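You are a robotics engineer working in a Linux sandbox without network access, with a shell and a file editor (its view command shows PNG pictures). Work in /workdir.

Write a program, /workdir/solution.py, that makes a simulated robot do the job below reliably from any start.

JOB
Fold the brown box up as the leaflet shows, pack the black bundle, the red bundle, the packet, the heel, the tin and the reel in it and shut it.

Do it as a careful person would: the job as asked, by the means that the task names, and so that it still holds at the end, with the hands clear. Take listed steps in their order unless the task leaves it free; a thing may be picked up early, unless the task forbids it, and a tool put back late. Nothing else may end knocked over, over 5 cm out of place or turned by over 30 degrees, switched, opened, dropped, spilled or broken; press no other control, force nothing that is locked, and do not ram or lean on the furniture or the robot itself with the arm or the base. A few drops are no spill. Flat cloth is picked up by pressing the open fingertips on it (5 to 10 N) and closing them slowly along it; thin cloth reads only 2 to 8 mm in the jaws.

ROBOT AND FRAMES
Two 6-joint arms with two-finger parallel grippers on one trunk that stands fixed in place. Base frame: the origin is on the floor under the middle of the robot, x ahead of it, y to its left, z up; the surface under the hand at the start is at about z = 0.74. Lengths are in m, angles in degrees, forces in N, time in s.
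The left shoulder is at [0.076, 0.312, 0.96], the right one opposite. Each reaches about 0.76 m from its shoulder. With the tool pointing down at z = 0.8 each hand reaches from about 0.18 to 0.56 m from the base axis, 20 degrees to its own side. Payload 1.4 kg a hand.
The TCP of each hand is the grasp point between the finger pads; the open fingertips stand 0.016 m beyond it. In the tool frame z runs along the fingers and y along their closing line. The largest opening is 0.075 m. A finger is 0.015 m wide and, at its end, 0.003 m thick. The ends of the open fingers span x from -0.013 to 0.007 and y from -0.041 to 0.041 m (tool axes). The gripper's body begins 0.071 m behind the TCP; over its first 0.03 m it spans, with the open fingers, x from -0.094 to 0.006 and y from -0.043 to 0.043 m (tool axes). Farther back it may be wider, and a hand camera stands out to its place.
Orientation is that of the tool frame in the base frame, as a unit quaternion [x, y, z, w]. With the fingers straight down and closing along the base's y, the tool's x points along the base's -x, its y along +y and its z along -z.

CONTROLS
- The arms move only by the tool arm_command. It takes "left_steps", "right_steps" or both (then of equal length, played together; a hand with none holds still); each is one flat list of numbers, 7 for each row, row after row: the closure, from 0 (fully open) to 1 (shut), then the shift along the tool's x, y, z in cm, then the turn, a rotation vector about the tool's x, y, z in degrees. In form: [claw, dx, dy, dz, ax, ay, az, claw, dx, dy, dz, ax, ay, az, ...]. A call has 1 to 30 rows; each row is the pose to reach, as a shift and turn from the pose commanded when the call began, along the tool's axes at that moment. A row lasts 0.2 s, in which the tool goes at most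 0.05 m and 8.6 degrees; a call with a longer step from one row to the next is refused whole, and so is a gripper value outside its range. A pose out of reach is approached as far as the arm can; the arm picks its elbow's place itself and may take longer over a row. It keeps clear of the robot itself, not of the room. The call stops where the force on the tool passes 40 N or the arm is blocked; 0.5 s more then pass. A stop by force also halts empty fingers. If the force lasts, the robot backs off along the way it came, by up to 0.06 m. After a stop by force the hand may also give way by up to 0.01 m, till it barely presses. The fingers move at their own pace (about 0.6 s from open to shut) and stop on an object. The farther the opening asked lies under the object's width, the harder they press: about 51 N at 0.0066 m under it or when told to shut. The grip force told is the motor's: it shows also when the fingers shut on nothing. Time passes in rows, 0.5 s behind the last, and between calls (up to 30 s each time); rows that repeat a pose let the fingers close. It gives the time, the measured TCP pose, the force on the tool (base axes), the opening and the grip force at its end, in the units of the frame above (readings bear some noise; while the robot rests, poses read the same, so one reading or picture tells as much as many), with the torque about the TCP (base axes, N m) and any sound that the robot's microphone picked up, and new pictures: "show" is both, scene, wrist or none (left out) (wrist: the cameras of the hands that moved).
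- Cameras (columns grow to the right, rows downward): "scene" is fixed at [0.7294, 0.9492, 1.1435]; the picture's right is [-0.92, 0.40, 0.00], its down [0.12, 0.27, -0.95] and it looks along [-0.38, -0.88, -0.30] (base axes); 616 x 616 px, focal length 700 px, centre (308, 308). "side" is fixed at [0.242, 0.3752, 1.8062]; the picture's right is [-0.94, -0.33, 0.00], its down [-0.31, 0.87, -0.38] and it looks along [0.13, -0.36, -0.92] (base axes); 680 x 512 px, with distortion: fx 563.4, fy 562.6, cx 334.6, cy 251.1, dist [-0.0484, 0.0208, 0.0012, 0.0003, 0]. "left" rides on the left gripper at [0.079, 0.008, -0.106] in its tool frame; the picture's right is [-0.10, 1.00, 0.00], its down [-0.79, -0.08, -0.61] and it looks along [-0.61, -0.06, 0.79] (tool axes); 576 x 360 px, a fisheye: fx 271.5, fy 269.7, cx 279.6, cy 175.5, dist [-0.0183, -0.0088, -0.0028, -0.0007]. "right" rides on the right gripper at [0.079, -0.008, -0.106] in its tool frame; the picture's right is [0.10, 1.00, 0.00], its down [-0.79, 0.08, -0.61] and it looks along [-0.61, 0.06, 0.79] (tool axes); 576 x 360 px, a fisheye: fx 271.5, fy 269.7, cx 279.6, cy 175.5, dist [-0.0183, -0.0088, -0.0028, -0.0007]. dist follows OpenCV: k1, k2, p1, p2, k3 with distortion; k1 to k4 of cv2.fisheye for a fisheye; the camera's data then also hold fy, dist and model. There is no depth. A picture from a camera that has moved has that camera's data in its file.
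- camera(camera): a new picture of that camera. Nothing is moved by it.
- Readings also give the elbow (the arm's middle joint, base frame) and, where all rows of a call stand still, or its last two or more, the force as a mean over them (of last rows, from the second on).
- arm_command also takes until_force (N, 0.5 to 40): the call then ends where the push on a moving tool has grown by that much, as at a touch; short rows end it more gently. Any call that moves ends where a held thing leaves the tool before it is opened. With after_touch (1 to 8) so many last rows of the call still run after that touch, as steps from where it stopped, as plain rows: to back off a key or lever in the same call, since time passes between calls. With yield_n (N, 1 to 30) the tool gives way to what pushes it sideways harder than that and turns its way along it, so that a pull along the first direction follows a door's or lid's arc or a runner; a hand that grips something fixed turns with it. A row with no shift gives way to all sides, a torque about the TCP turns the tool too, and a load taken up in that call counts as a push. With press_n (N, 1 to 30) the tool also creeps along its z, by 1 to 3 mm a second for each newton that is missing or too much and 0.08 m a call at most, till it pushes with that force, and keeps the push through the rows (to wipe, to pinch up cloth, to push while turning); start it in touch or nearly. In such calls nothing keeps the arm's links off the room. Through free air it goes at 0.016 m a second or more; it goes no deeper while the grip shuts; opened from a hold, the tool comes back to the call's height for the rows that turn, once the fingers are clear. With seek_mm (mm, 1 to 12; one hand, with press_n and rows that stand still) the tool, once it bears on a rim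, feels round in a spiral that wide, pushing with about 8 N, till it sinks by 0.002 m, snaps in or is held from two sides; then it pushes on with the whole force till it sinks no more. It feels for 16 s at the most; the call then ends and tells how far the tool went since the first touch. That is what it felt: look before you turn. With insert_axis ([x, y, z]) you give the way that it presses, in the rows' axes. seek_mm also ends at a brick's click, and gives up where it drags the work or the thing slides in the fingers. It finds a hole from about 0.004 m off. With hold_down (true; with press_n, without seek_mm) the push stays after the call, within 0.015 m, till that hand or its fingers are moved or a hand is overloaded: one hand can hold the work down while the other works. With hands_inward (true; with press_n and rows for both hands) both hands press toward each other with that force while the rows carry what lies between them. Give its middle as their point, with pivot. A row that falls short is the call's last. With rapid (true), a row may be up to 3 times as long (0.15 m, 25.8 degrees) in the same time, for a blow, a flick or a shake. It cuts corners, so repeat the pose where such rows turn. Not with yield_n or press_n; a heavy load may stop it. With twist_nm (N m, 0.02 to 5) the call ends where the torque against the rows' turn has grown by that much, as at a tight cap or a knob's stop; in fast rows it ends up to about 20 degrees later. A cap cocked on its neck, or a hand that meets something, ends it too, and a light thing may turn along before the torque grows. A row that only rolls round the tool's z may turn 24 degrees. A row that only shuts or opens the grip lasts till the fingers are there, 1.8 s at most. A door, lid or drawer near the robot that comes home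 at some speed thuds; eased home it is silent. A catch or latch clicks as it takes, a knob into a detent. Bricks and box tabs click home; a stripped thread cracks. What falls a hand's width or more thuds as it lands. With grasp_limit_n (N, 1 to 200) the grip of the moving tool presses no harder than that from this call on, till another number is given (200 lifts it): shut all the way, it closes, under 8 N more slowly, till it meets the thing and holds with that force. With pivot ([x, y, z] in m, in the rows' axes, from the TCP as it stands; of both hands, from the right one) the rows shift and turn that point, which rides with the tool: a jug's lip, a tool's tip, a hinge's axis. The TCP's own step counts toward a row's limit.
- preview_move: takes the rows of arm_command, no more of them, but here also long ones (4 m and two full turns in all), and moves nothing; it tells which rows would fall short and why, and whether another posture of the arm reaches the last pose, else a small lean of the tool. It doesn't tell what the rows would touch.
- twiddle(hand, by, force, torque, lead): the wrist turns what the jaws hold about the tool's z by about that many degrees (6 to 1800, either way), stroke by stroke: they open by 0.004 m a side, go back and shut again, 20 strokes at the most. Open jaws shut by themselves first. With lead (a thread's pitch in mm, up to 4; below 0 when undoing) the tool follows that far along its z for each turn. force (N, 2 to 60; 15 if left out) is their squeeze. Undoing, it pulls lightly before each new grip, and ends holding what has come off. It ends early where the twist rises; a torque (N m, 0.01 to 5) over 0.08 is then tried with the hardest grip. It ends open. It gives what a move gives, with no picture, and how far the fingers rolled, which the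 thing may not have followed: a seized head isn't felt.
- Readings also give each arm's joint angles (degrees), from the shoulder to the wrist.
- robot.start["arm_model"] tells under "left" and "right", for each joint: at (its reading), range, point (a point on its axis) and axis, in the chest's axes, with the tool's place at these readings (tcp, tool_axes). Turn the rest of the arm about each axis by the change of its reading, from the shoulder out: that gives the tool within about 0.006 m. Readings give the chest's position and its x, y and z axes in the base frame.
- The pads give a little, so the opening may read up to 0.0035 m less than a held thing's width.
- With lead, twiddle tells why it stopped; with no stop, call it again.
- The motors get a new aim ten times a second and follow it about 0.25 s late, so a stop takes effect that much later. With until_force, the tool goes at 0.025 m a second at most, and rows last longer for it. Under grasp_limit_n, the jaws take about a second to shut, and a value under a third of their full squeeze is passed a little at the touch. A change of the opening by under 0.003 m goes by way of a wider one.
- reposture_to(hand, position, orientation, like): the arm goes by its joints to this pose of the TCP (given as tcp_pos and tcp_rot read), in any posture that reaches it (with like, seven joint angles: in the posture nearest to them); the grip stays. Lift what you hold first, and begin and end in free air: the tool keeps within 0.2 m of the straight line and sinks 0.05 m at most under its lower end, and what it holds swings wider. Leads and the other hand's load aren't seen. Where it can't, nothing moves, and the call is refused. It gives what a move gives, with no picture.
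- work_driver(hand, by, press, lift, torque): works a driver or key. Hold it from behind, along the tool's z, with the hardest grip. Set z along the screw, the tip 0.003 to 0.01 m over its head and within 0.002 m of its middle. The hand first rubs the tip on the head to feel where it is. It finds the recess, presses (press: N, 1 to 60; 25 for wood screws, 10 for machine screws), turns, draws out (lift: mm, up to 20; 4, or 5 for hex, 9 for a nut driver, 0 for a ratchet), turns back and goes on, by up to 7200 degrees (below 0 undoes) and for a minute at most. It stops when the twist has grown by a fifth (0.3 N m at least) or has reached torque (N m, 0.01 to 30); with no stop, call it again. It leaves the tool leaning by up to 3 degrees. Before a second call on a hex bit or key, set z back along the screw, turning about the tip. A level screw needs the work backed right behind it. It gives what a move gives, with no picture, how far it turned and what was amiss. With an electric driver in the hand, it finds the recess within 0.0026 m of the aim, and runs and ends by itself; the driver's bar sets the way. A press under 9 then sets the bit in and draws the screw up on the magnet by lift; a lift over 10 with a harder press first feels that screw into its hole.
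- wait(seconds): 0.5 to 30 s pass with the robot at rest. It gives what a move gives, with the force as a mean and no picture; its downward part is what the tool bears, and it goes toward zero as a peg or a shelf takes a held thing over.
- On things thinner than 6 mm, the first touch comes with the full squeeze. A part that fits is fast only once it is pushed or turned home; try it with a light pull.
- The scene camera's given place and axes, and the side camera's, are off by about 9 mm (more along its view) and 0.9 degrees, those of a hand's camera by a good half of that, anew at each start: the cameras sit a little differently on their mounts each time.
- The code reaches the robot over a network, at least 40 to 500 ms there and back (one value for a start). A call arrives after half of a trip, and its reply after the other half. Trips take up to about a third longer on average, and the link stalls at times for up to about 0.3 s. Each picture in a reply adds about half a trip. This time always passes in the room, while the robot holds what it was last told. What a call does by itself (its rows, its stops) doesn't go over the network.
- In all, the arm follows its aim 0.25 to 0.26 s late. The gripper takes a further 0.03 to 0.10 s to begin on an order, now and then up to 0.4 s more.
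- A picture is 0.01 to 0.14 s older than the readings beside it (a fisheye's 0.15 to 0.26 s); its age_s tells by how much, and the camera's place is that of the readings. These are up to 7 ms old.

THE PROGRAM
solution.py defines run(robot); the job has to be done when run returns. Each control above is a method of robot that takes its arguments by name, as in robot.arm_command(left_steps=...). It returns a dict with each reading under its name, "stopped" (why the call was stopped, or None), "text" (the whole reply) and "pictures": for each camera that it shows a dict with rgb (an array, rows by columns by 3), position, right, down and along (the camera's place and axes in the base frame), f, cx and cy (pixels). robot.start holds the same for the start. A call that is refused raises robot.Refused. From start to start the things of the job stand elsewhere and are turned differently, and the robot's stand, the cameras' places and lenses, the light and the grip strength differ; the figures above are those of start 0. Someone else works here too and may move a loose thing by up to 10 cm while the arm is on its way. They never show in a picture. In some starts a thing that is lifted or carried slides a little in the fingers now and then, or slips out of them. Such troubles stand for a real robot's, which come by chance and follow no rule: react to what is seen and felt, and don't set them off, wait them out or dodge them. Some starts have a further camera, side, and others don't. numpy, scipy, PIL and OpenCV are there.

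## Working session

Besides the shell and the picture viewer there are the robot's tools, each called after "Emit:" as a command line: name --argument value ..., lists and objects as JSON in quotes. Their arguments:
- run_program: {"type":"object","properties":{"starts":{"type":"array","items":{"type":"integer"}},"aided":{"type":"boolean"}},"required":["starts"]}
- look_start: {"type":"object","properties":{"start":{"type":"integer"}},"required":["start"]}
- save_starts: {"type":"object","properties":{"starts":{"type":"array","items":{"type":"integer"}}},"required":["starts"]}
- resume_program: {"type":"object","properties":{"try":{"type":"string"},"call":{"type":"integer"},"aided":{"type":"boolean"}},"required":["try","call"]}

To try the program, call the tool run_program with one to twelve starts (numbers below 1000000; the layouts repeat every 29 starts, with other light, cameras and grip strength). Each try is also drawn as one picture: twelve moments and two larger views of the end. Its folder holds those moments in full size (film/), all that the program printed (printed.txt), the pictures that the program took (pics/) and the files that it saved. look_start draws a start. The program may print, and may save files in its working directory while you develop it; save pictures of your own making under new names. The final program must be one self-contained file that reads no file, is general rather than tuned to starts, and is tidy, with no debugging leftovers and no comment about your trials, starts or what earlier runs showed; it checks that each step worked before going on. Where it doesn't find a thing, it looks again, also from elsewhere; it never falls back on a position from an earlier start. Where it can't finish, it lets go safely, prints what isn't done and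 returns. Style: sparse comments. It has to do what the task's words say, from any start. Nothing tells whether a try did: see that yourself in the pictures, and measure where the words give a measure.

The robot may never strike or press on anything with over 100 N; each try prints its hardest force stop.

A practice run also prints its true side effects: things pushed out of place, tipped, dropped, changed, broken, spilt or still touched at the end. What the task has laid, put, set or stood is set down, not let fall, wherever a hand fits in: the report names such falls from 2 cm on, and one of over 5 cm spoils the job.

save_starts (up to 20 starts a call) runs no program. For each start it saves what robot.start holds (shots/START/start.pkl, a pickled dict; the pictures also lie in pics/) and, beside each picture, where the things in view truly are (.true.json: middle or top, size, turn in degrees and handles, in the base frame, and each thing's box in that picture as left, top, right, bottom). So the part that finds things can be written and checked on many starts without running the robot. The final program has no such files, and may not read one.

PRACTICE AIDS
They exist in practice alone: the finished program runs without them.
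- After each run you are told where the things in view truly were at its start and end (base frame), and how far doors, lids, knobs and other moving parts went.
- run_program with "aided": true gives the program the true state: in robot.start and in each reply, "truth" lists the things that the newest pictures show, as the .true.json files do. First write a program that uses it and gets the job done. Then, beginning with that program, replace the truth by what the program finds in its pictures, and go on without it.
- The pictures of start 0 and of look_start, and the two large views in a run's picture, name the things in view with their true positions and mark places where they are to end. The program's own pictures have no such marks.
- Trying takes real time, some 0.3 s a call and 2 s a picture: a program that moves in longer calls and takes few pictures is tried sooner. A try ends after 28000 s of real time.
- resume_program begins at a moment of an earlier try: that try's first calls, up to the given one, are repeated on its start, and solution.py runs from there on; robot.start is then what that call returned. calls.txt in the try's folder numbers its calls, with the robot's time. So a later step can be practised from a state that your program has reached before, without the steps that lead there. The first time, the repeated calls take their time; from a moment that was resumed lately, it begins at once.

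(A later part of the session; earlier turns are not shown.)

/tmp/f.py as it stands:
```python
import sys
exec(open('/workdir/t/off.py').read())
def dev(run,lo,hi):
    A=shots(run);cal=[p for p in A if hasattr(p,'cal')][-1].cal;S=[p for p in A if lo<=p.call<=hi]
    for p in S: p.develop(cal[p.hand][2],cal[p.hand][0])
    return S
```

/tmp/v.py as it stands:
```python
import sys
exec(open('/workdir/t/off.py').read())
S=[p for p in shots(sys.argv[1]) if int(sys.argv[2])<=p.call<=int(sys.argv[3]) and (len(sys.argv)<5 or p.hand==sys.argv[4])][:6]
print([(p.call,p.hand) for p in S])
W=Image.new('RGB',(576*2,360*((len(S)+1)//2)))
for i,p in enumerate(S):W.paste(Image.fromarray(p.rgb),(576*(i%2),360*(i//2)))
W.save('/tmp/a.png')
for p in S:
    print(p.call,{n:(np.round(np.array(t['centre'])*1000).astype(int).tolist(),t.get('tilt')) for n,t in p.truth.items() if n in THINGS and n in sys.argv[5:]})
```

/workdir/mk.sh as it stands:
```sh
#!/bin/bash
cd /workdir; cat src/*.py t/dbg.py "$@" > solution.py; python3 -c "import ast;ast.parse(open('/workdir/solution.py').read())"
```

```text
truly, at the start (base frame, m): brown box middle [0.436, 0.003, 0.741], turned -88.0 degrees; black bundle middle [0.379, 0.231, 0.75], turned 108.0 degrees; brown box inside top [0.437, 0.003, 0.743], turned -88.0 degrees; red bundle middle [0.507, -0.283, 0.75], turned -92.0 degrees; packet middle [0.653, 0.272, 0.751], turned 150.0 degrees; heel middle [0.398, -0.201, 0.751], turned 15.0 degrees; tin middle [0.621, -0.209, 0.75], turned 122.0 degrees; reel middle [0.538, 0.238, 0.755], turned -24.0 degrees; brown box right front ear middle [0.335, -0.131, 0.741], turned to -0.0 degrees (shut 90.0, open 0.0); brown box wall top middle [0.304, -0.001, 0.741], turned to -0.0 degrees (shut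 90.0, open 0.0); brown box inner wall middle [0.277, -0.002, 0.741], turned to -0.0 degrees (shut 90.0, open 0.0); brown box front wall middle [0.332, 0.0, 0.741], turned to -0.0 degrees (shut 90.0, open 0.0); brown box right side middle [0.44, -0.128, 0.741], turned to 0.0 degrees (shut 90.0, open 0.0); brown box right back ear middle [0.543, -0.124, 0.741], turned to 0.0 degrees (shut 90.0, open 0.0); brown box left front ear middle [0.326, 0.131, 0.741], turned to -0.0 degrees (shut 90.0, open 0.0); brown box back wall middle [0.539, 0.007, 0.741], turned to -0.0 degrees (shut 90.0, open 0.0)
truly, at the end (base frame, m): brown box middle [0.386, -0.005, 0.741], turned -65.0 degrees; black bundle middle [0.384, 0.024, 0.753], turned 113.0 degrees; brown box inside top [0.388, -0.004, 0.743], turned -65.0 degrees; red bundle middle [0.4, -0.018, 0.753], turned -66.0 degrees; packet middle [0.337, 0.05, 0.754], turned -155.0 degrees; heel middle [0.387, -0.084, 0.754], turned 26.0 degrees; tin middle [0.441, -0.054, 0.753], turned -146.0 degrees; reel middle [0.391, 0.07, 0.758], turned -70.0 degrees; brown box right front ear middle [0.35, -0.107, 0.766], turned to 89.6 degrees (shut 90.0, open 0.0); brown box left side middle [0.341, 0.092, 0.766], turned to 89.7 degrees (shut 90.0, open 0.0); brown box left lid wing middle [0.347, 0.089, 0.768], turned to 91.3 degrees (shut 90.0, open 0.0); brown box wall top middle [0.317, -0.037, 0.791], turned to 80.0 degrees (shut 90.0, open 0.0); brown box right side middle [0.431, -0.102, 0.766], turned to 89.7 degrees (shut 90.0, open 0.0); brown box right lid wing middle [0.434, -0.095, 0.768], turned to 90.2 degrees (shut 90.0, open 0.0); brown box left back ear middle [0.421, 0.099, 0.766], turned to 89.7 degrees (shut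 90.0, open 0.0); brown box front wall middle [0.314, -0.039, 0.766], turned to 89.5 degrees (shut 90.0, open 0.0)
truly, parts that move: brown box right front ear turns from 90 (shut) to 0 (open) degrees: -0 at the start, -19.4 to 148 on the way, 89.6 at the end; brown box wall top turns from 90 (shut) to 0 (open) degrees: -0 at the start, -0 to 98.3 on the way, 80 at the end; brown box inner wall turns from 90 (shut) to 0 (open) degrees: -0 at the start, -0 to 110 on the way, 99 at the end; brown box front wall turns from 90 (shut) to 0 (open) degrees: -0 at the start, -0 to 90.6 on the way, 89.5 at the end; brown box right side turns from 90 (shut) to 0 (open) degrees: 0 at the start, 0 to 143 on the way, 89.7 at the end; brown box right back ear turns from 90 (shut) to 0 (open) degrees: 0 at the start, -19.4 to 165.7 on the way, 90.6 at the end; brown box left front ear turns from 90 (shut) to 0 (open) degrees: -0 at the start, -70.2 to 153.2 on the way, 89.6 at the end; brown box back wall turns from 90 (shut) to 0 (open) degrees: -0 at the start, -0.9 to 90.5 on the way, 87.3 at the end
The box is folded, packed and shut.

start 4299: the program ran to its end; ended at 1470 s after 685 calls; force stops 1, the hardest at 40 N; side effects: none; picture: runs/093_start4299/film.png
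truly, at the start (base frame, m): brown box middle [0.41, -0.048, 0.741], turned -116.0 degrees; black bundle middle [0.661, 0.072, 0.75], turned -74.0 degrees; brown box inside top [0.412, -0.049, 0.743], turned -116.0 degrees; red bundle middle [0.295, -0.308, 0.75], turned -157.0 degrees; packet middle [0.394, 0.188, 0.751], turned -21.0 degrees; heel middle [0.389, -0.306, 0.751], turned -108.0 degrees; tin middle [0.665, -0.325, 0.75], turned 37.0 degrees; reel middle [0.206, 0.162, 0.755], turned -60.0 degrees; brown box left front ear middle [0.372, 0.115, 0.741], turned to -0.0 degrees (shut 90.0, open 0.0); brown box inner wall middle [0.267, 0.02, 0.741], turned to -0.0 degrees (shut 90.0, open 0.0); brown box wall top middle [0.291, 0.008, 0.741], turned to -0.0 degrees (shut 90.0, open 0.0); brown box front wall middle [0.316, -0.004, 0.741], turned to -0.0 degrees (shut 90.0, open 0.0); brown box left side middle [0.467, 0.07, 0.741], turned to 0.0 degrees (shut 90.0, open 0.0); brown box right front ear middle [0.259, -0.121, 0.741], turned to -0.0 degrees (shut 90.0, open 0.0); yellow duster middle [0.323, -0.677, 0.74]; brown box left back ear middle [0.56, 0.025, 0.741], turned to 0.0 degrees (shut 90.0, open 0.0)
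truly, at the end (base frame, m): brown box middle [0.393, -0.016, 0.741], turned -69.0 degrees; black bundle middle [0.39, 0.013, 0.753], turned -68.0 degrees; brown box inside top [0.394, -0.016, 0.743], turned -69.0 degrees; red bundle middle [0.407, -0.027, 0.753], turned -70.0 degrees; packet middle [0.346, 0.038, 0.754], turned 22.0 degrees; heel middle [0.388, -0.088, 0.754], turned 20.0 degrees; tin middle [0.445, -0.071, 0.753], turned 128.0 degrees; reel middle [0.399, 0.059, 0.758], turned -135.0 degrees; brown box right front ear middle [0.349, -0.115, 0.766], turned to 89.6 degrees (shut 90.0, open 0.0); brown box right side middle [0.43, -0.116, 0.766], turned to 90.1 degrees (shut 90.0, open 0.0); brown box right lid wing middle [0.433, -0.11, 0.768], turned to 90.1 degrees (shut 90.0, open 0.0); brown box left side middle [0.355, 0.084, 0.766], turned to 89.8 degrees (shut 90.0, open 0.0); brown box left lid wing middle [0.361, 0.081, 0.768], turned to 90.3 degrees (shut 90.0, open 0.0); brown box wall top middle [0.322, -0.043, 0.791], turned to 78.0 degrees (shut 90.0, open 0.0); brown box left back ear middle [0.436, 0.085, 0.766], turned to 89.5 degrees (shut 90.0, open 0.0); brown box front wall middle [0.319, -0.044, 0.766], turned to 89.6 degrees (shut 90.0, open 0.0)
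truly, parts that move: brown box left front ear turns from 90 (shut) to 0 (open) degrees: -0 at the start, -69.8 to 152 on the way, 89.6 at the end; brown box inner wall turns from 90 (shut) to 0 (open) degrees: -0 at the start, -0 to 113.2 on the way, 100.9 at the end; brown box wall top turns from 90 (shut) to 0 (open) degrees: -0 at the start, -0 to 98.6 on the way, 78 at the end; brown box front wall turns from 90 (shut) to 0 (open) degrees: -0 at the start, -0.1 to 90.6 on the way, 89.6 at the end; brown box left side turns from 90 (shut) to 0 (open) degrees: 0 at the start, 0 to 158.1 on the way, 89.8 at the end; brown box right front ear turns from 90 (shut) to 0 (open) degrees: -0 at the start, -23.6 to 150.6 on the way, 89.6 at the end; brown box left back ear turns from 90 (shut) to 0 (open) degrees: 0 at the start, -69.7 to 170.6 on the way, 89.5 at the end; brown box right side turns from 90 (shut) to 0 (open) degrees: 0 at the start, 0 to 144.6 on the way, 90.1 at the end
The box is folded, packed and shut.

start 5317: the program ran to its end; ended at 1342 s after 612 calls; force stops 3, the hardest at 40 N; side effects: none; picture: runs/093_start5317/film.png
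truly, at the start (base frame, m): brown box middle [0.392, 0.04, 0.741], turned -90.0 degrees; black bundle middle [0.257, 0.29, 0.75], turned 21.0 degrees; brown box inside top [0.393, 0.04, 0.743], turned -90.0 degrees; red bundle middle [0.434, -0.251, 0.75], turned -116.0 degrees; packet middle [0.478, 0.25, 0.751], turned 163.0 degrees; heel middle [0.68, -0.226, 0.751], turned 73.0 degrees; tin middle [0.585, -0.205, 0.75], turned -2.0 degrees; reel middle [0.565, 0.24, 0.755], turned 147.0 degrees; yellow duster middle [0.373, -0.577, 0.74]; brown box left front ear middle [0.287, 0.172, 0.741], turned to -0.0 degrees (shut 90.0, open 0.0); brown box left side middle [0.392, 0.171, 0.741], turned to 0.0 degrees (shut 90.0, open 0.0); brown box right front ear middle [0.286, -0.091, 0.741], turned to -0.0 degrees (shut 90.0, open 0.0)
truly, at the end (base frame, m): brown box middle [0.389, -0.003, 0.741], turned -70.0 degrees; black bundle middle [0.384, 0.026, 0.753], turned 111.0 degrees; brown box inside top [0.391, -0.002, 0.743], turned -70.0 degrees; red bundle middle [0.403, -0.016, 0.753], turned -71.0 degrees; packet middle [0.34, 0.051, 0.754], turned -159.0 degrees; heel middle [0.385, -0.08, 0.754], turned -164.0 degrees; tin middle [0.445, -0.057, 0.753], turned 88.0 degrees; reel middle [0.395, 0.07, 0.758], turned 101.0 degrees; brown box left lid wing middle [0.359, 0.095, 0.769], turned to 90.0 degrees (shut 90.0, open 0.0); brown box left side middle [0.353, 0.097, 0.766], turned to 89.6 degrees (shut 90.0, open 0.0); brown box right front ear middle [0.344, -0.102, 0.766], turned to 89.6 degrees (shut 90.0, open 0.0); brown box left back ear middle [0.434, 0.097, 0.766], turned to 89.7 degrees (shut 90.0, open 0.0); brown box right side middle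 [0.425, -0.103, 0.766], turned to 89.6 degrees (shut 90.0, open 0.0); brown box right lid wing middle [0.428, -0.097, 0.769], turned to 90.4 degrees (shut 90.0, open 0.0); brown box wall top middle [0.318, -0.029, 0.791], turned to 77.3 degrees (shut 90.0, open 0.0); brown box left front ear middle [0.291, 0.044, 0.766], turned to 89.6 degrees (shut 90.0, open 0.0)
truly, parts that move: brown box left front ear turns from 90 (shut) to 0 (open) degrees: -0 at the start, -54.9 to 149.2 on the way, 89.6 at the end; brown box left side turns from 90 (shut) to 0 (open) degrees: 0 at the start, 0 to 153.5 on the way, 89.6 at the end; brown box right front ear turns from 90 (shut) to 0 (open) degrees: -0 at the start, -10.6 to 147.9 on the way, 89.6 at the end; brown box right side turns from 90 (shut) to 0 (open) degrees: 0 at the start, 0 to 139.7 on the way, 89.6 at the end; brown box front wall turns from 90 (shut) to 0 (open) degrees: -0 at the start, -0 to 90.6 on the way, 89.6 at the end; brown box wall top turns from 90 (shut) to 0 (open) degrees: -0 at the start, -0 to 98.4 on the way, 77.3 at the end; brown box inner wall turns from 90 (shut) to 0 (open) degrees: -0 at the start, -0 to 112 on the way, 101.6 at the end; brown box left back ear turns from 90 (shut) to 0 (open) degrees: 0 at the start, -54.9 to 170.2 on the way, 89.7 at the end
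The box is folded, packed and shut.

start 6306: the program ran to its end; ended at 1670 s after 846 calls; force stops 2, the hardest at 40 N; side effects: none; picture: runs/093_start6306/film.png
truly, at the start (base frame, m): brown box middle [0.316, 0.055, 0.741], turned -98.0 degrees; black bundle middle [0.276, 0.274, 0.75], turned -156.0 degrees; brown box inside top [0.318, 0.054, 0.743], turned -98.0 degrees; red bundle middle [0.614, -0.211, 0.75], turned 37.0 degrees; packet middle [0.55, 0.284, 0.751], turned 4.0 degrees; heel middle [0.494, -0.164, 0.751], turned -13.0 degrees; tin middle [0.34, -0.16, 0.75], turned 156.0 degrees; reel middle [0.508, 0.22, 0.755], turned -61.0 degrees; yellow duster middle [0.273, -0.576, 0.74]; pink sock middle [0.54, -0.682, 0.743]; grey heel lift middle [0.542, 0.73, 0.744], turned -94.0 degrees; orange heel lift middle [0.541, 0.815, 0.744], turned -83.0 degrees; brown box left front ear middle [0.231, 0.2, 0.741], turned to -0.0 degrees (shut 90.0, open 0.0); cream heel lift middle [0.621, 0.73, 0.744], turned -92.0 degrees; brown box left side middle [0.335, 0.184, 0.741], turned to 0.0 degrees (shut 90.0, open 0.0)
truly, at the end (base frame, m): brown box middle [0.391, 0.002, 0.741], turned -67.0 degrees; black bundle middle [0.385, 0.029, 0.753], turned -66.0 degrees; brown box inside top [0.392, 0.002, 0.743], turned -67.0 degrees; red bundle middle [0.403, -0.012, 0.753], turned 112.0 degrees; packet middle [0.341, 0.057, 0.754], turned 23.0 degrees; heel middle [0.384, -0.071, 0.768], turned 23.0 degrees; tin middle [0.444, -0.051, 0.753], turned -61.0 degrees; reel middle [0.391, 0.077, 0.758], turned -109.0 degrees; brown box left lid wing middle [0.354, 0.097, 0.776], turned to 91.2 degrees (shut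 90.0, open 0.0); brown box right front ear middle [0.351, -0.1, 0.767], turned to 89.6 degrees (shut 90.0, open 0.0); brown box left side middle [0.348, 0.1, 0.766], turned to 89.2 degrees (shut 90.0, open 0.0); brown box right lid wing middle [0.434, -0.091, 0.776], turned to 89.9 degrees (shut 90.0, open 0.0); brown box left back ear middle [0.429, 0.105, 0.766], turned to 89.4 degrees (shut 90.0, open 0.0); brown box right side middle [0.433, -0.097, 0.766], turned to 89.0 degrees (shut 90.0, open 0.0); brown box wall top middle [0.321, -0.028, 0.791], turned to 78.5 degrees (shut 90.0, open 0.0); brown box lid flap middle [0.328, -0.025, 0.778], turned to 89.2 degrees (shut 90.0, open 0.0)
truly, parts that move: brown box left front ear turns from 90 (shut) to 0 (open) degrees: -0 at the start, -52.6 to 150 on the way, 89.6 at the end; brown box left side turns from 90 (shut) to 0 (open) degrees: 0 at the start, 0 to 152.8 on the way, 89.2 at the end; brown box left back ear turns from 90 (shut) to 0 (open) degrees: 0 at the start, -52.5 to 168.7 on the way, 89.4 at the end; brown box right side turns from 90 (shut) to 0 (open) degrees: 0 at the start, 0 to 140.1 on the way, 89 at the end; brown box right back ear turns from 90 (shut) to 0 (open) degrees: 0 at the start, -11.5 to 168.7 on the way, 91.6 at the end; brown box front wall turns from 90 (shut) to 0 (open) degrees: -0 at the start, -0 to 90.6 on the way, 89.5 at the end; brown box wall top turns from 90 (shut) to 0 (open) degrees: -0 at the start, -0 to 98.5 on the way, 78.5 at the end; brown box right front ear turns from 90 (shut) to 0 (open) degrees: -0 at the start, -11.6 to 146.8 on the way, 89.6 at the end
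The box is folded, packed and shut.

start 7322: the program ran to its end; ended at 1371 s after 634 calls; force stops 0; side effects: none; picture: runs/093_start7322/film.png
truly, at the start (base frame, m): brown box middle [0.372, -0.05, 0.741], turned -87.0 degrees; black bundle middle [0.31, 0.175, 0.75], turned 49.0 degrees; brown box inside top [0.373, -0.049, 0.743], turned -87.0 degrees; red bundle middle [0.593, -0.351, 0.75], turned 178.0 degrees; packet middle [0.531, 0.132, 0.751], turned 16.0 degrees; heel middle [0.513, -0.257, 0.751], turned 14.0 degrees; tin middle [0.375, -0.325, 0.75], turned 39.0 degrees; reel middle [0.673, 0.118, 0.755], turned 134.0 degrees; brown box right side middle [0.38, -0.18, 0.741], turned to 0.0 degrees (shut 90.0, open 0.0); brown box right front ear middle [0.275, -0.187, 0.741], turned to -0.0 degrees (shut 90.0, open 0.0); brown box right back ear middle [0.483, -0.174, 0.741], turned to 0.0 degrees (shut 90.0, open 0.0); brown box front wall middle [0.268, -0.056, 0.741], turned to -0.0 degrees (shut 90.0, open 0.0); brown box wall top middle [0.24, -0.057, 0.741], turned to -0.0 degrees (shut 90.0, open 0.0); brown box inner wall middle [0.213, -0.059, 0.741], turned to -0.0 degrees (shut 90.0, open 0.0); brown box back wall middle [0.475, -0.043, 0.741], turned to -0.0 degrees (shut 90.0, open 0.0); brown box right lid wing middle [0.584, -0.158, 0.741], turned to 0.0 degrees (shut 90.0, open 0.0)
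truly, at the end (base frame, m): brown box middle [0.394, -0.008, 0.741], turned -67.0 degrees; black bundle middle [0.386, 0.023, 0.753], turned 112.0 degrees; brown box inside top [0.396, -0.007, 0.743], turned -67.0 degrees; red bundle middle [0.403, -0.019, 0.753], turned -66.0 degrees; packet middle [0.341, 0.046, 0.754], turned 22.0 degrees; heel middle [0.392, -0.083, 0.754], turned -157.0 degrees; tin middle [0.448, -0.058, 0.753], turned 129.0 degrees; reel middle [0.402, 0.067, 0.758], turned 86.0 degrees; brown box right front ear middle [0.355, -0.109, 0.766], turned to 89.6 degrees (shut 90.0, open 0.0); brown box right side middle [0.437, -0.105, 0.766], turned to 89.7 degrees (shut 90.0, open 0.0); brown box left side middle [0.352, 0.09, 0.766], turned to 89.7 degrees (shut 90.0, open 0.0); brown box left lid wing middle [0.358, 0.088, 0.768], turned to 90.8 degrees (shut 90.0, open 0.0); brown box right lid wing middle [0.439, -0.099, 0.768], turned to 90.2 degrees (shut 90.0, open 0.0); brown box wall top middle [0.325, -0.038, 0.791], turned to 78.6 degrees (shut 90.0, open 0.0); brown box left back ear middle [0.432, 0.095, 0.766], turned to 90.0 degrees (shut 90.0, open 0.0); brown box front wall middle [0.322, -0.039, 0.766], turned to 89.5 degrees (shut 90.0, open 0.0)
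truly, parts that move: brown box right side turns from 90 (shut) to 0 (open) degrees: 0 at the start, 0 to 143.6 on the way, 89.7 at the end; brown box right front ear turns from 90 (shut) to 0 (open) degrees: -0 at the start, -20.8 to 144.2 on the way, 89.6 at the end; brown box right back ear turns from 90 (shut) to 0 (open) degrees: 0 at the start, -20.8 to 163.3 on the way, 89.9 at the end; brown box front wall turns from 90 (shut) to 0 (open) degrees: -0 at the start, -0 to 90.6 on the way, 89.5 at the end; brown box wall top turns from 90 (shut) to 0 (open) degrees: -0 at the start, -0 to 98.5 on the way, 78.6 at the end; brown box inner wall turns from 90 (shut) to 0 (open) degrees: -0 at the start, -0 to 112.7 on the way, 100.4 at the end; brown box back wall turns from 90 (shut) to 0 (open) degrees: -0 at the start, -1 to 90.5 on the way, 87.6 at the end; brown box right lid wing turns from 90 (shut) to 0 (open) degrees: 0 at the start, 0 to 159.1 on the way, 90.2 at the end
The box is folded, packed and shut.

start 8338: the program ran to its end; ended at 909 s after 458 calls; force stops 2, the hardest at 40 N; side effects: none; picture: runs/093_start8338/film.png
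truly, at the start (base frame, m): brown box middle [0.429, 0.04, 0.741], turned -71.0 degrees; black bundle middle [0.402, 0.248, 0.75], turned -75.0 degrees; brown box inside top [0.431, 0.041, 0.743], turned -71.0 degrees; red bundle middle [0.337, -0.251, 0.75], turned -146.0 degrees; packet middle [0.665, 0.266, 0.751], turned 84.0 degrees; heel middle [0.657, -0.288, 0.751], turned -134.0 degrees; tin middle [0.532, -0.221, 0.75], turned -89.0 degrees; reel middle [0.27, 0.283, 0.755], turned 126.0 degrees; yellow duster middle [0.373, -0.577, 0.74]; pink sock middle [0.64, -0.682, 0.743]; brown box left back ear middle [0.483, 0.198, 0.741], turned to 0.0 degrees (shut 90.0, open 0.0); brown box left side middle [0.386, 0.164, 0.741], turned to 0.0 degrees (shut 90.0, open 0.0); brown box right front ear middle [0.374, -0.118, 0.741], turned to -0.0 degrees (shut 90.0, open 0.0); grey heel lift middle [0.642, 0.73, 0.744], turned -94.0 degrees
truly, at the end (base frame, m): brown box middle [0.38, 0.02, 0.741], turned -87.0 degrees; black bundle middle [0.401, 0.285, 0.75], turned -86.0 degrees; brown box inside top [0.382, 0.02, 0.743], turned -87.0 degrees; red bundle middle [0.337, -0.251, 0.75], turned -146.0 degrees; packet middle [0.665, 0.266, 0.751], turned 84.0 degrees; heel middle [0.657, -0.288, 0.751], turned -134.0 degrees; tin middle [0.532, -0.221, 0.75], turned -89.0 degrees; reel middle [0.27, 0.283, 0.755], turned 126.0 degrees; brown box right side middle [0.386, -0.089, 0.766], turned to 83.6 degrees (shut 90.0, open 0.0); brown box left side middle [0.374, 0.128, 0.766], turned to 87.4 degrees (shut 90.0, open 0.0); brown box right front ear middle [0.304, -0.065, 0.769], turned to 79.7 degrees (shut 90.0, open 0.0); brown box left front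 ear middle [0.296, 0.094, 0.767], turned to 81.4 degrees (shut 90.0, open 0.0); brown box right back ear middle [0.458, -0.057, 0.769], turned to 94.7 degrees (shut 90.0, open 0.0); brown box left back ear middle [0.448, 0.105, 0.767], turned to 96.6 degrees (shut 90.0, open 0.0); brown box inner wall middle [0.261, 0.013, 0.78], turned to 52.1 degrees (shut 90.0, open 0.0); brown box wall top middle [0.252, 0.013, 0.755], turned to 50.6 degrees (shut 90.0, open 0.0)
truly, parts that move: brown box left back ear turns from 90 (shut) to 0 (open) degrees: 0 at the start, -27.9 to 169 on the way, 96.6 at the end; brown box left side turns from 90 (shut) to 0 (open) degrees: 0 at the start, 0 to 146.7 on the way, 87.4 at the end; brown box right front ear turns from 90 (shut) to 0 (open) degrees: -0 at the start, -10.5 to 148.7 on the way, 79.7 at the end; brown box left front ear turns from 90 (shut) to 0 (open) degrees: -0 at the start, -27.9 to 151.9 on the way, 81.4 at the end; brown box inner wall turns from 90 (shut) to 0 (open) degrees: -0 at the start, -0 to 110.8 on the way, 52.1 at the end; brown box front wall turns from 90 (shut) to 0 (open) degrees: -0 at the start, -0.4 to 90.7 on the way, 12.6 at the end; brown box right side turns from 90 (shut) to 0 (open) degrees: 0 at the start, 0 to 139.6 on the way, 83.6 at the end; brown box wall top turns from 90 (shut) to 0 (open) degrees: -0 at the start, -0 to 98.7 on the way, 50.6 at the end
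Stopped, because the front wall is not locked. Not done: fold the box, pack the things, shut the lid.

start 9325: the program ran to its end; ended at 1627 s after 875 calls; force stops 1, the hardest at 40 N; side effects: none; picture: runs/093_start9325/film.png
truly, at the start (base frame, m): brown box middle [0.378, 0.051, 0.741], turned -115.0 degrees; black bundle middle [0.308, 0.275, 0.75], turned 93.0 degrees; brown box inside top [0.38, 0.05, 0.743], turned -115.0 degrees; red bundle middle [0.253, -0.228, 0.75], turned 2.0 degrees; packet middle [0.546, 0.288, 0.751], turned -146.0 degrees; heel middle [0.356, -0.232, 0.751], turned 143.0 degrees; tin middle [0.466, -0.216, 0.75], turned 68.0 degrees; reel middle [0.622, 0.232, 0.755], turned -2.0 degrees; brown box right side middle [0.322, -0.068, 0.741], turned to 0.0 degrees (shut 90.0, open 0.0); brown box right back ear middle [0.416, -0.112, 0.741], turned to 0.0 degrees (shut 90.0, open 0.0); brown box right front ear middle [0.228, -0.023, 0.741], turned to -0.0 degrees (shut 90.0, open 0.0); brown box back wall middle [0.472, 0.007, 0.741], turned to -0.0 degrees (shut 90.0, open 0.0); brown box front wall middle [0.284, 0.095, 0.741], turned to -0.0 degrees (shut 90.0, open 0.0); brown box right lid wing middle [0.513, -0.146, 0.741], turned to 0.0 degrees (shut 90.0, open 0.0); brown box wall top middle [0.259, 0.107, 0.741], turned to -0.0 degrees (shut 90.0, open 0.0); brown box inner wall middle [0.234, 0.118, 0.741], turned to -0.0 degrees (shut 90.0, open 0.0)
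truly, at the end (base frame, m): brown box middle [0.383, 0.003, 0.741], turned -59.0 degrees; black bundle middle [0.336, 0.082, 0.759], turned 30.0 degrees; brown box inside top [0.385, 0.004, 0.743], turned -59.0 degrees; red bundle middle [0.395, -0.005, 0.753], turned -61.0 degrees; packet middle [0.331, 0.045, 0.763], turned -157.0 degrees; heel middle [0.393, -0.077, 0.754], turned -149.0 degrees; tin middle [0.442, -0.038, 0.753], turned 169.0 degrees; reel middle [0.398, 0.075, 0.761], turned -149.0 degrees; brown box left lid wing middle [0.407, 0.138, 0.856], turned to 89.0 degrees (shut 90.0, open 0.0); brown box lid flap middle [0.458, 0.049, 0.929], turned to 82.2 degrees (shut 90.0, open 0.0); brown box right front ear middle [0.359, -0.103, 0.767], turned to 89.6 degrees (shut 90.0, open 0.0); brown box left side middle [0.327, 0.095, 0.766], turned to 88.9 degrees (shut 90.0, open 0.0); brown box lid middle [0.477, 0.061, 0.853], turned to 41.6 degrees (shut 90.0, open 0.0); brown box left back ear middle [0.406, 0.111, 0.766], turned to 89.5 degrees (shut 90.0, open 0.0); brown box wall top middle [0.318, -0.036, 0.791], turned to 81.3 degrees (shut 90.0, open 0.0); brown box right side middle [0.439, -0.088, 0.766], turned to 88.8 degrees (shut 90.0, open 0.0)
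truly, parts that move: brown box right side turns from 90 (shut) to 0 (open) degrees: 0 at the start, 0 to 143 on the way, 88.8 at the end; brown box right back ear turns from 90 (shut) to 0 (open) degrees: 0 at the start, -19.1 to 166.1 on the way, 89.4 at the end; brown box right front ear turns from 90 (shut) to 0 (open) degrees: -0 at the start, -19.2 to 146.6 on the way, 89.6 at the end; brown box back wall turns from 90 (shut) to 0 (open) degrees: -0 at the start, -0.9 to 90.6 on the way, 84.9 at the end; brown box front wall turns from 90 (shut) to 0 (open) degrees: -0 at the start, -0 to 90.6 on the way, 89.5 at the end; brown box right lid wing turns from 90 (shut) to 0 (open) degrees: 0 at the start, 0 to 160.2 on the way, 90.7 at the end; brown box wall top turns from 90 (shut) to 0 (open) degrees: -0 at the start, -0.1 to 98.1 on the way, 81.3 at the end; brown box inner wall turns from 90 (shut) to 0 (open) degrees: -0 at the start, -0 to 106.2 on the way, 97.7 at the end
Stopped, because the lid does not stay shut. Not done: shut the lid.

start 10312: the program ran to its end; ended at 1237 s after 597 calls; force stops 0; side effects: none; picture: runs/093_start10312/film.png
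truly, at the start (base frame, m): brown box middle [0.411, 0.011, 0.741], turned -87.0 degrees; black bundle middle [0.266, 0.263, 0.75], turned 41.0 degrees; brown box inside top [0.413, 0.011, 0.743], turned -87.0 degrees; red bundle middle [0.258, -0.293, 0.75], turned -11.0 degrees; packet middle [0.618, 0.263, 0.751], turned 145.0 degrees; heel middle [0.469, -0.181, 0.751], turned 151.0 degrees; tin middle [0.417, -0.29, 0.75], turned -37.0 degrees; reel middle [0.459, 0.259, 0.755], turned -71.0 degrees; yellow duster middle [0.323, -0.577, 0.74]; grey heel lift middle [0.592, 0.73, 0.744], turned -94.0 degrees; brown box right front ear middle [0.313, -0.125, 0.741], turned to -0.0 degrees (shut 90.0, open 0.0); orange heel lift middle [0.591, 0.815, 0.744], turned -83.0 degrees; brown box left front ear middle [0.299, 0.136, 0.741], turned to -0.0 degrees (shut 90.0, open 0.0)
truly, at the end (base frame, m): brown box middle [0.383, 0.004, 0.741], turned -66.0 degrees; black bundle middle [0.376, 0.031, 0.753], turned 111.0 degrees; brown box inside top [0.385, 0.005, 0.743], turned -66.0 degrees; red bundle middle [0.393, -0.009, 0.753], turned -65.0 degrees; packet middle [0.333, 0.057, 0.754], turned -156.0 degrees; heel middle [0.384, -0.068, 0.754], turned -158.0 degrees; tin middle [0.442, -0.041, 0.753], turned 52.0 degrees; reel middle [0.389, 0.079, 0.758], turned -117.0 degrees; brown box right front ear middle [0.346, -0.098, 0.766], turned to 89.6 degrees (shut 90.0, open 0.0); brown box left lid wing middle [0.345, 0.099, 0.769], turned to 90.5 degrees (shut 90.0, open 0.0); brown box left side middle [0.339, 0.101, 0.766], turned to 89.7 degrees (shut 90.0, open 0.0); brown box left back ear middle [0.419, 0.108, 0.766], turned to 90.1 degrees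 (shut 90.0, open 0.0); brown box right side middle [0.427, -0.093, 0.766], turned to 89.7 degrees (shut 90.0, open 0.0); brown box right lid wing middle [0.429, -0.086, 0.769], turned to 90.6 degrees (shut 90.0, open 0.0); brown box wall top middle [0.314, -0.027, 0.791], turned to 80.6 degrees (shut 90.0, open 0.0); brown box left front ear middle [0.282, 0.043, 0.766], turned to 89.6 degrees (shut 90.0, open 0.0)
truly, parts that move: brown box right front ear turns from 90 (shut) to 0 (open) degrees: -0 at the start, -27.9 to 148.5 on the way, 89.6 at the end; brown box left front ear turns from 90 (shut) to 0 (open) degrees: -0 at the start, -49 to 151 on the way, 89.6 at the end; brown box left side turns from 90 (shut) to 0 (open) degrees: 0 at the start, 0 to 151.8 on the way, 89.7 at the end; brown box right side turns from 90 (shut) to 0 (open) degrees: 0 at the start, 0 to 146.5 on the way, 89.7 at the end; brown box front wall turns from 90 (shut) to 0 (open) degrees: -0 at the start, -0 to 90.7 on the way, 89.5 at the end; brown box left back ear turns from 90 (shut) to 0 (open) degrees: 0 at the start, -48.9 to 167.8 on the way, 90.1 at the end; brown box wall top turns from 90 (shut) to 0 (open) degrees: -0 at the start, -0 to 98.2 on the way, 80.6 at the end; brown box inner wall turns from 90 (shut) to 0 (open) degrees: -0 at the start, -0 to 107.8 on the way, 98.5 at the end
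The box is folded, packed and shut.

start 11328: the program ran to its end; ended at 1409 s after 611 calls; force stops 0; side effects: none; picture: runs/093_start11328/film.png
truly, at the start (base frame, m): brown box middle [0.401, 0.035, 0.741], turned -90.0 degrees; black bundle middle [0.337, 0.254, 0.75], turned -79.0 degrees; brown box inside top [0.402, 0.035, 0.743], turned -90.0 degrees; red bundle middle [0.407, -0.203, 0.75], turned -132.0 degrees; packet middle [0.611, 0.238, 0.751], turned 54.0 degrees; heel middle [0.647, -0.169, 0.751], turned -62.0 degrees; tin middle [0.517, -0.188, 0.75], turned -141.0 degrees; reel middle [0.312, 0.315, 0.755], turned 93.0 degrees; brown box left front ear middle [0.296, 0.166, 0.741], turned to -0.0 degrees (shut 90.0, open 0.0); brown box left side middle [0.4, 0.167, 0.741], turned to 0.0 degrees (shut 90.0, open 0.0); yellow duster middle [0.373, -0.576, 0.74]; brown box left back ear middle [0.504, 0.167, 0.741], turned to 0.0 degrees (shut 90.0, open 0.0); brown box front wall middle [0.297, 0.035, 0.741], turned to -0.0 degrees (shut 90.0, open 0.0); brown box wall top middle [0.269, 0.035, 0.741], turned to -0.0 degrees (shut 90.0, open 0.0); brown box inner wall middle [0.242, 0.035, 0.741], turned to -0.0 degrees (shut 90.0, open 0.0); brown box back wall middle [0.504, 0.036, 0.741], turned to -0.0 degrees (shut 90.0, open 0.0)
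truly, at the end (base frame, m): brown box middle [0.412, -0.003, 0.741], turned -66.0 degrees; black bundle middle [0.409, 0.026, 0.753], turned -64.0 degrees; brown box inside top [0.413, -0.002, 0.743], turned -66.0 degrees; red bundle middle [0.423, -0.02, 0.753], turned -69.0 degrees; packet middle [0.366, 0.053, 0.754], turned 25.0 degrees; heel middle [0.408, -0.072, 0.754], turned 22.0 degrees; tin middle [0.472, -0.051, 0.753], turned -50.0 degrees; reel middle [0.415, 0.07, 0.758], turned 48.0 degrees; brown box left side middle [0.369, 0.095, 0.766], turned to 89.7 degrees (shut 90.0, open 0.0); brown box left lid wing middle [0.375, 0.092, 0.768], turned to 91.0 degrees (shut 90.0, open 0.0); brown box right front ear middle [0.373, -0.104, 0.766], turned to 89.6 degrees (shut 90.0, open 0.0); brown box left back ear middle [0.449, 0.1, 0.766], turned to 90.0 degrees (shut 90.0, open 0.0); brown box right side middle [0.454, -0.1, 0.766], turned to 89.7 degrees (shut 90.0, open 0.0); brown box wall top middle [0.342, -0.033, 0.791], turned to 81.3 degrees (shut 90.0, open 0.0); brown box right lid wing middle [0.457, -0.094, 0.768], turned to 91.4 degrees (shut 90.0, open 0.0); brown box left front ear middle [0.311, 0.038, 0.766], turned to 89.6 degrees (shut 90.0, open 0.0)
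truly, parts that move: brown box left front ear turns from 90 (shut) to 0 (open) degrees: -0 at the start, -48.6 to 151 on the way, 89.6 at the end; brown box left side turns from 90 (shut) to 0 (open) degrees: 0 at the start, 0 to 151.8 on the way, 89.7 at the end; brown box left back ear turns from 90 (shut) to 0 (open) degrees: 0 at the start, -48.6 to 167.5 on the way, 90 at the end; brown box front wall turns from 90 (shut) to 0 (open) degrees: -0 at the start, -0 to 90.6 on the way, 89.5 at the end; brown box wall top turns from 90 (shut) to 0 (open) degrees: -0 at the start, -0 to 98.4 on the way, 81.3 at the end; brown box inner wall turns from 90 (shut) to 0 (open) degrees: -0 at the start, -0 to 109.7 on the way, 97.8 at the end; brown box back wall turns from 90 (shut) to 0 (open) degrees: -0 at the start, -0.6 to 90.6 on the way, 88.9 at the end; brown box right front ear turns from 90 (shut) to 0 (open) degrees: -0 at the start, -9.5 to 145.9 on the way, 89.6 at the end
The box is folded, packed and shut.
```

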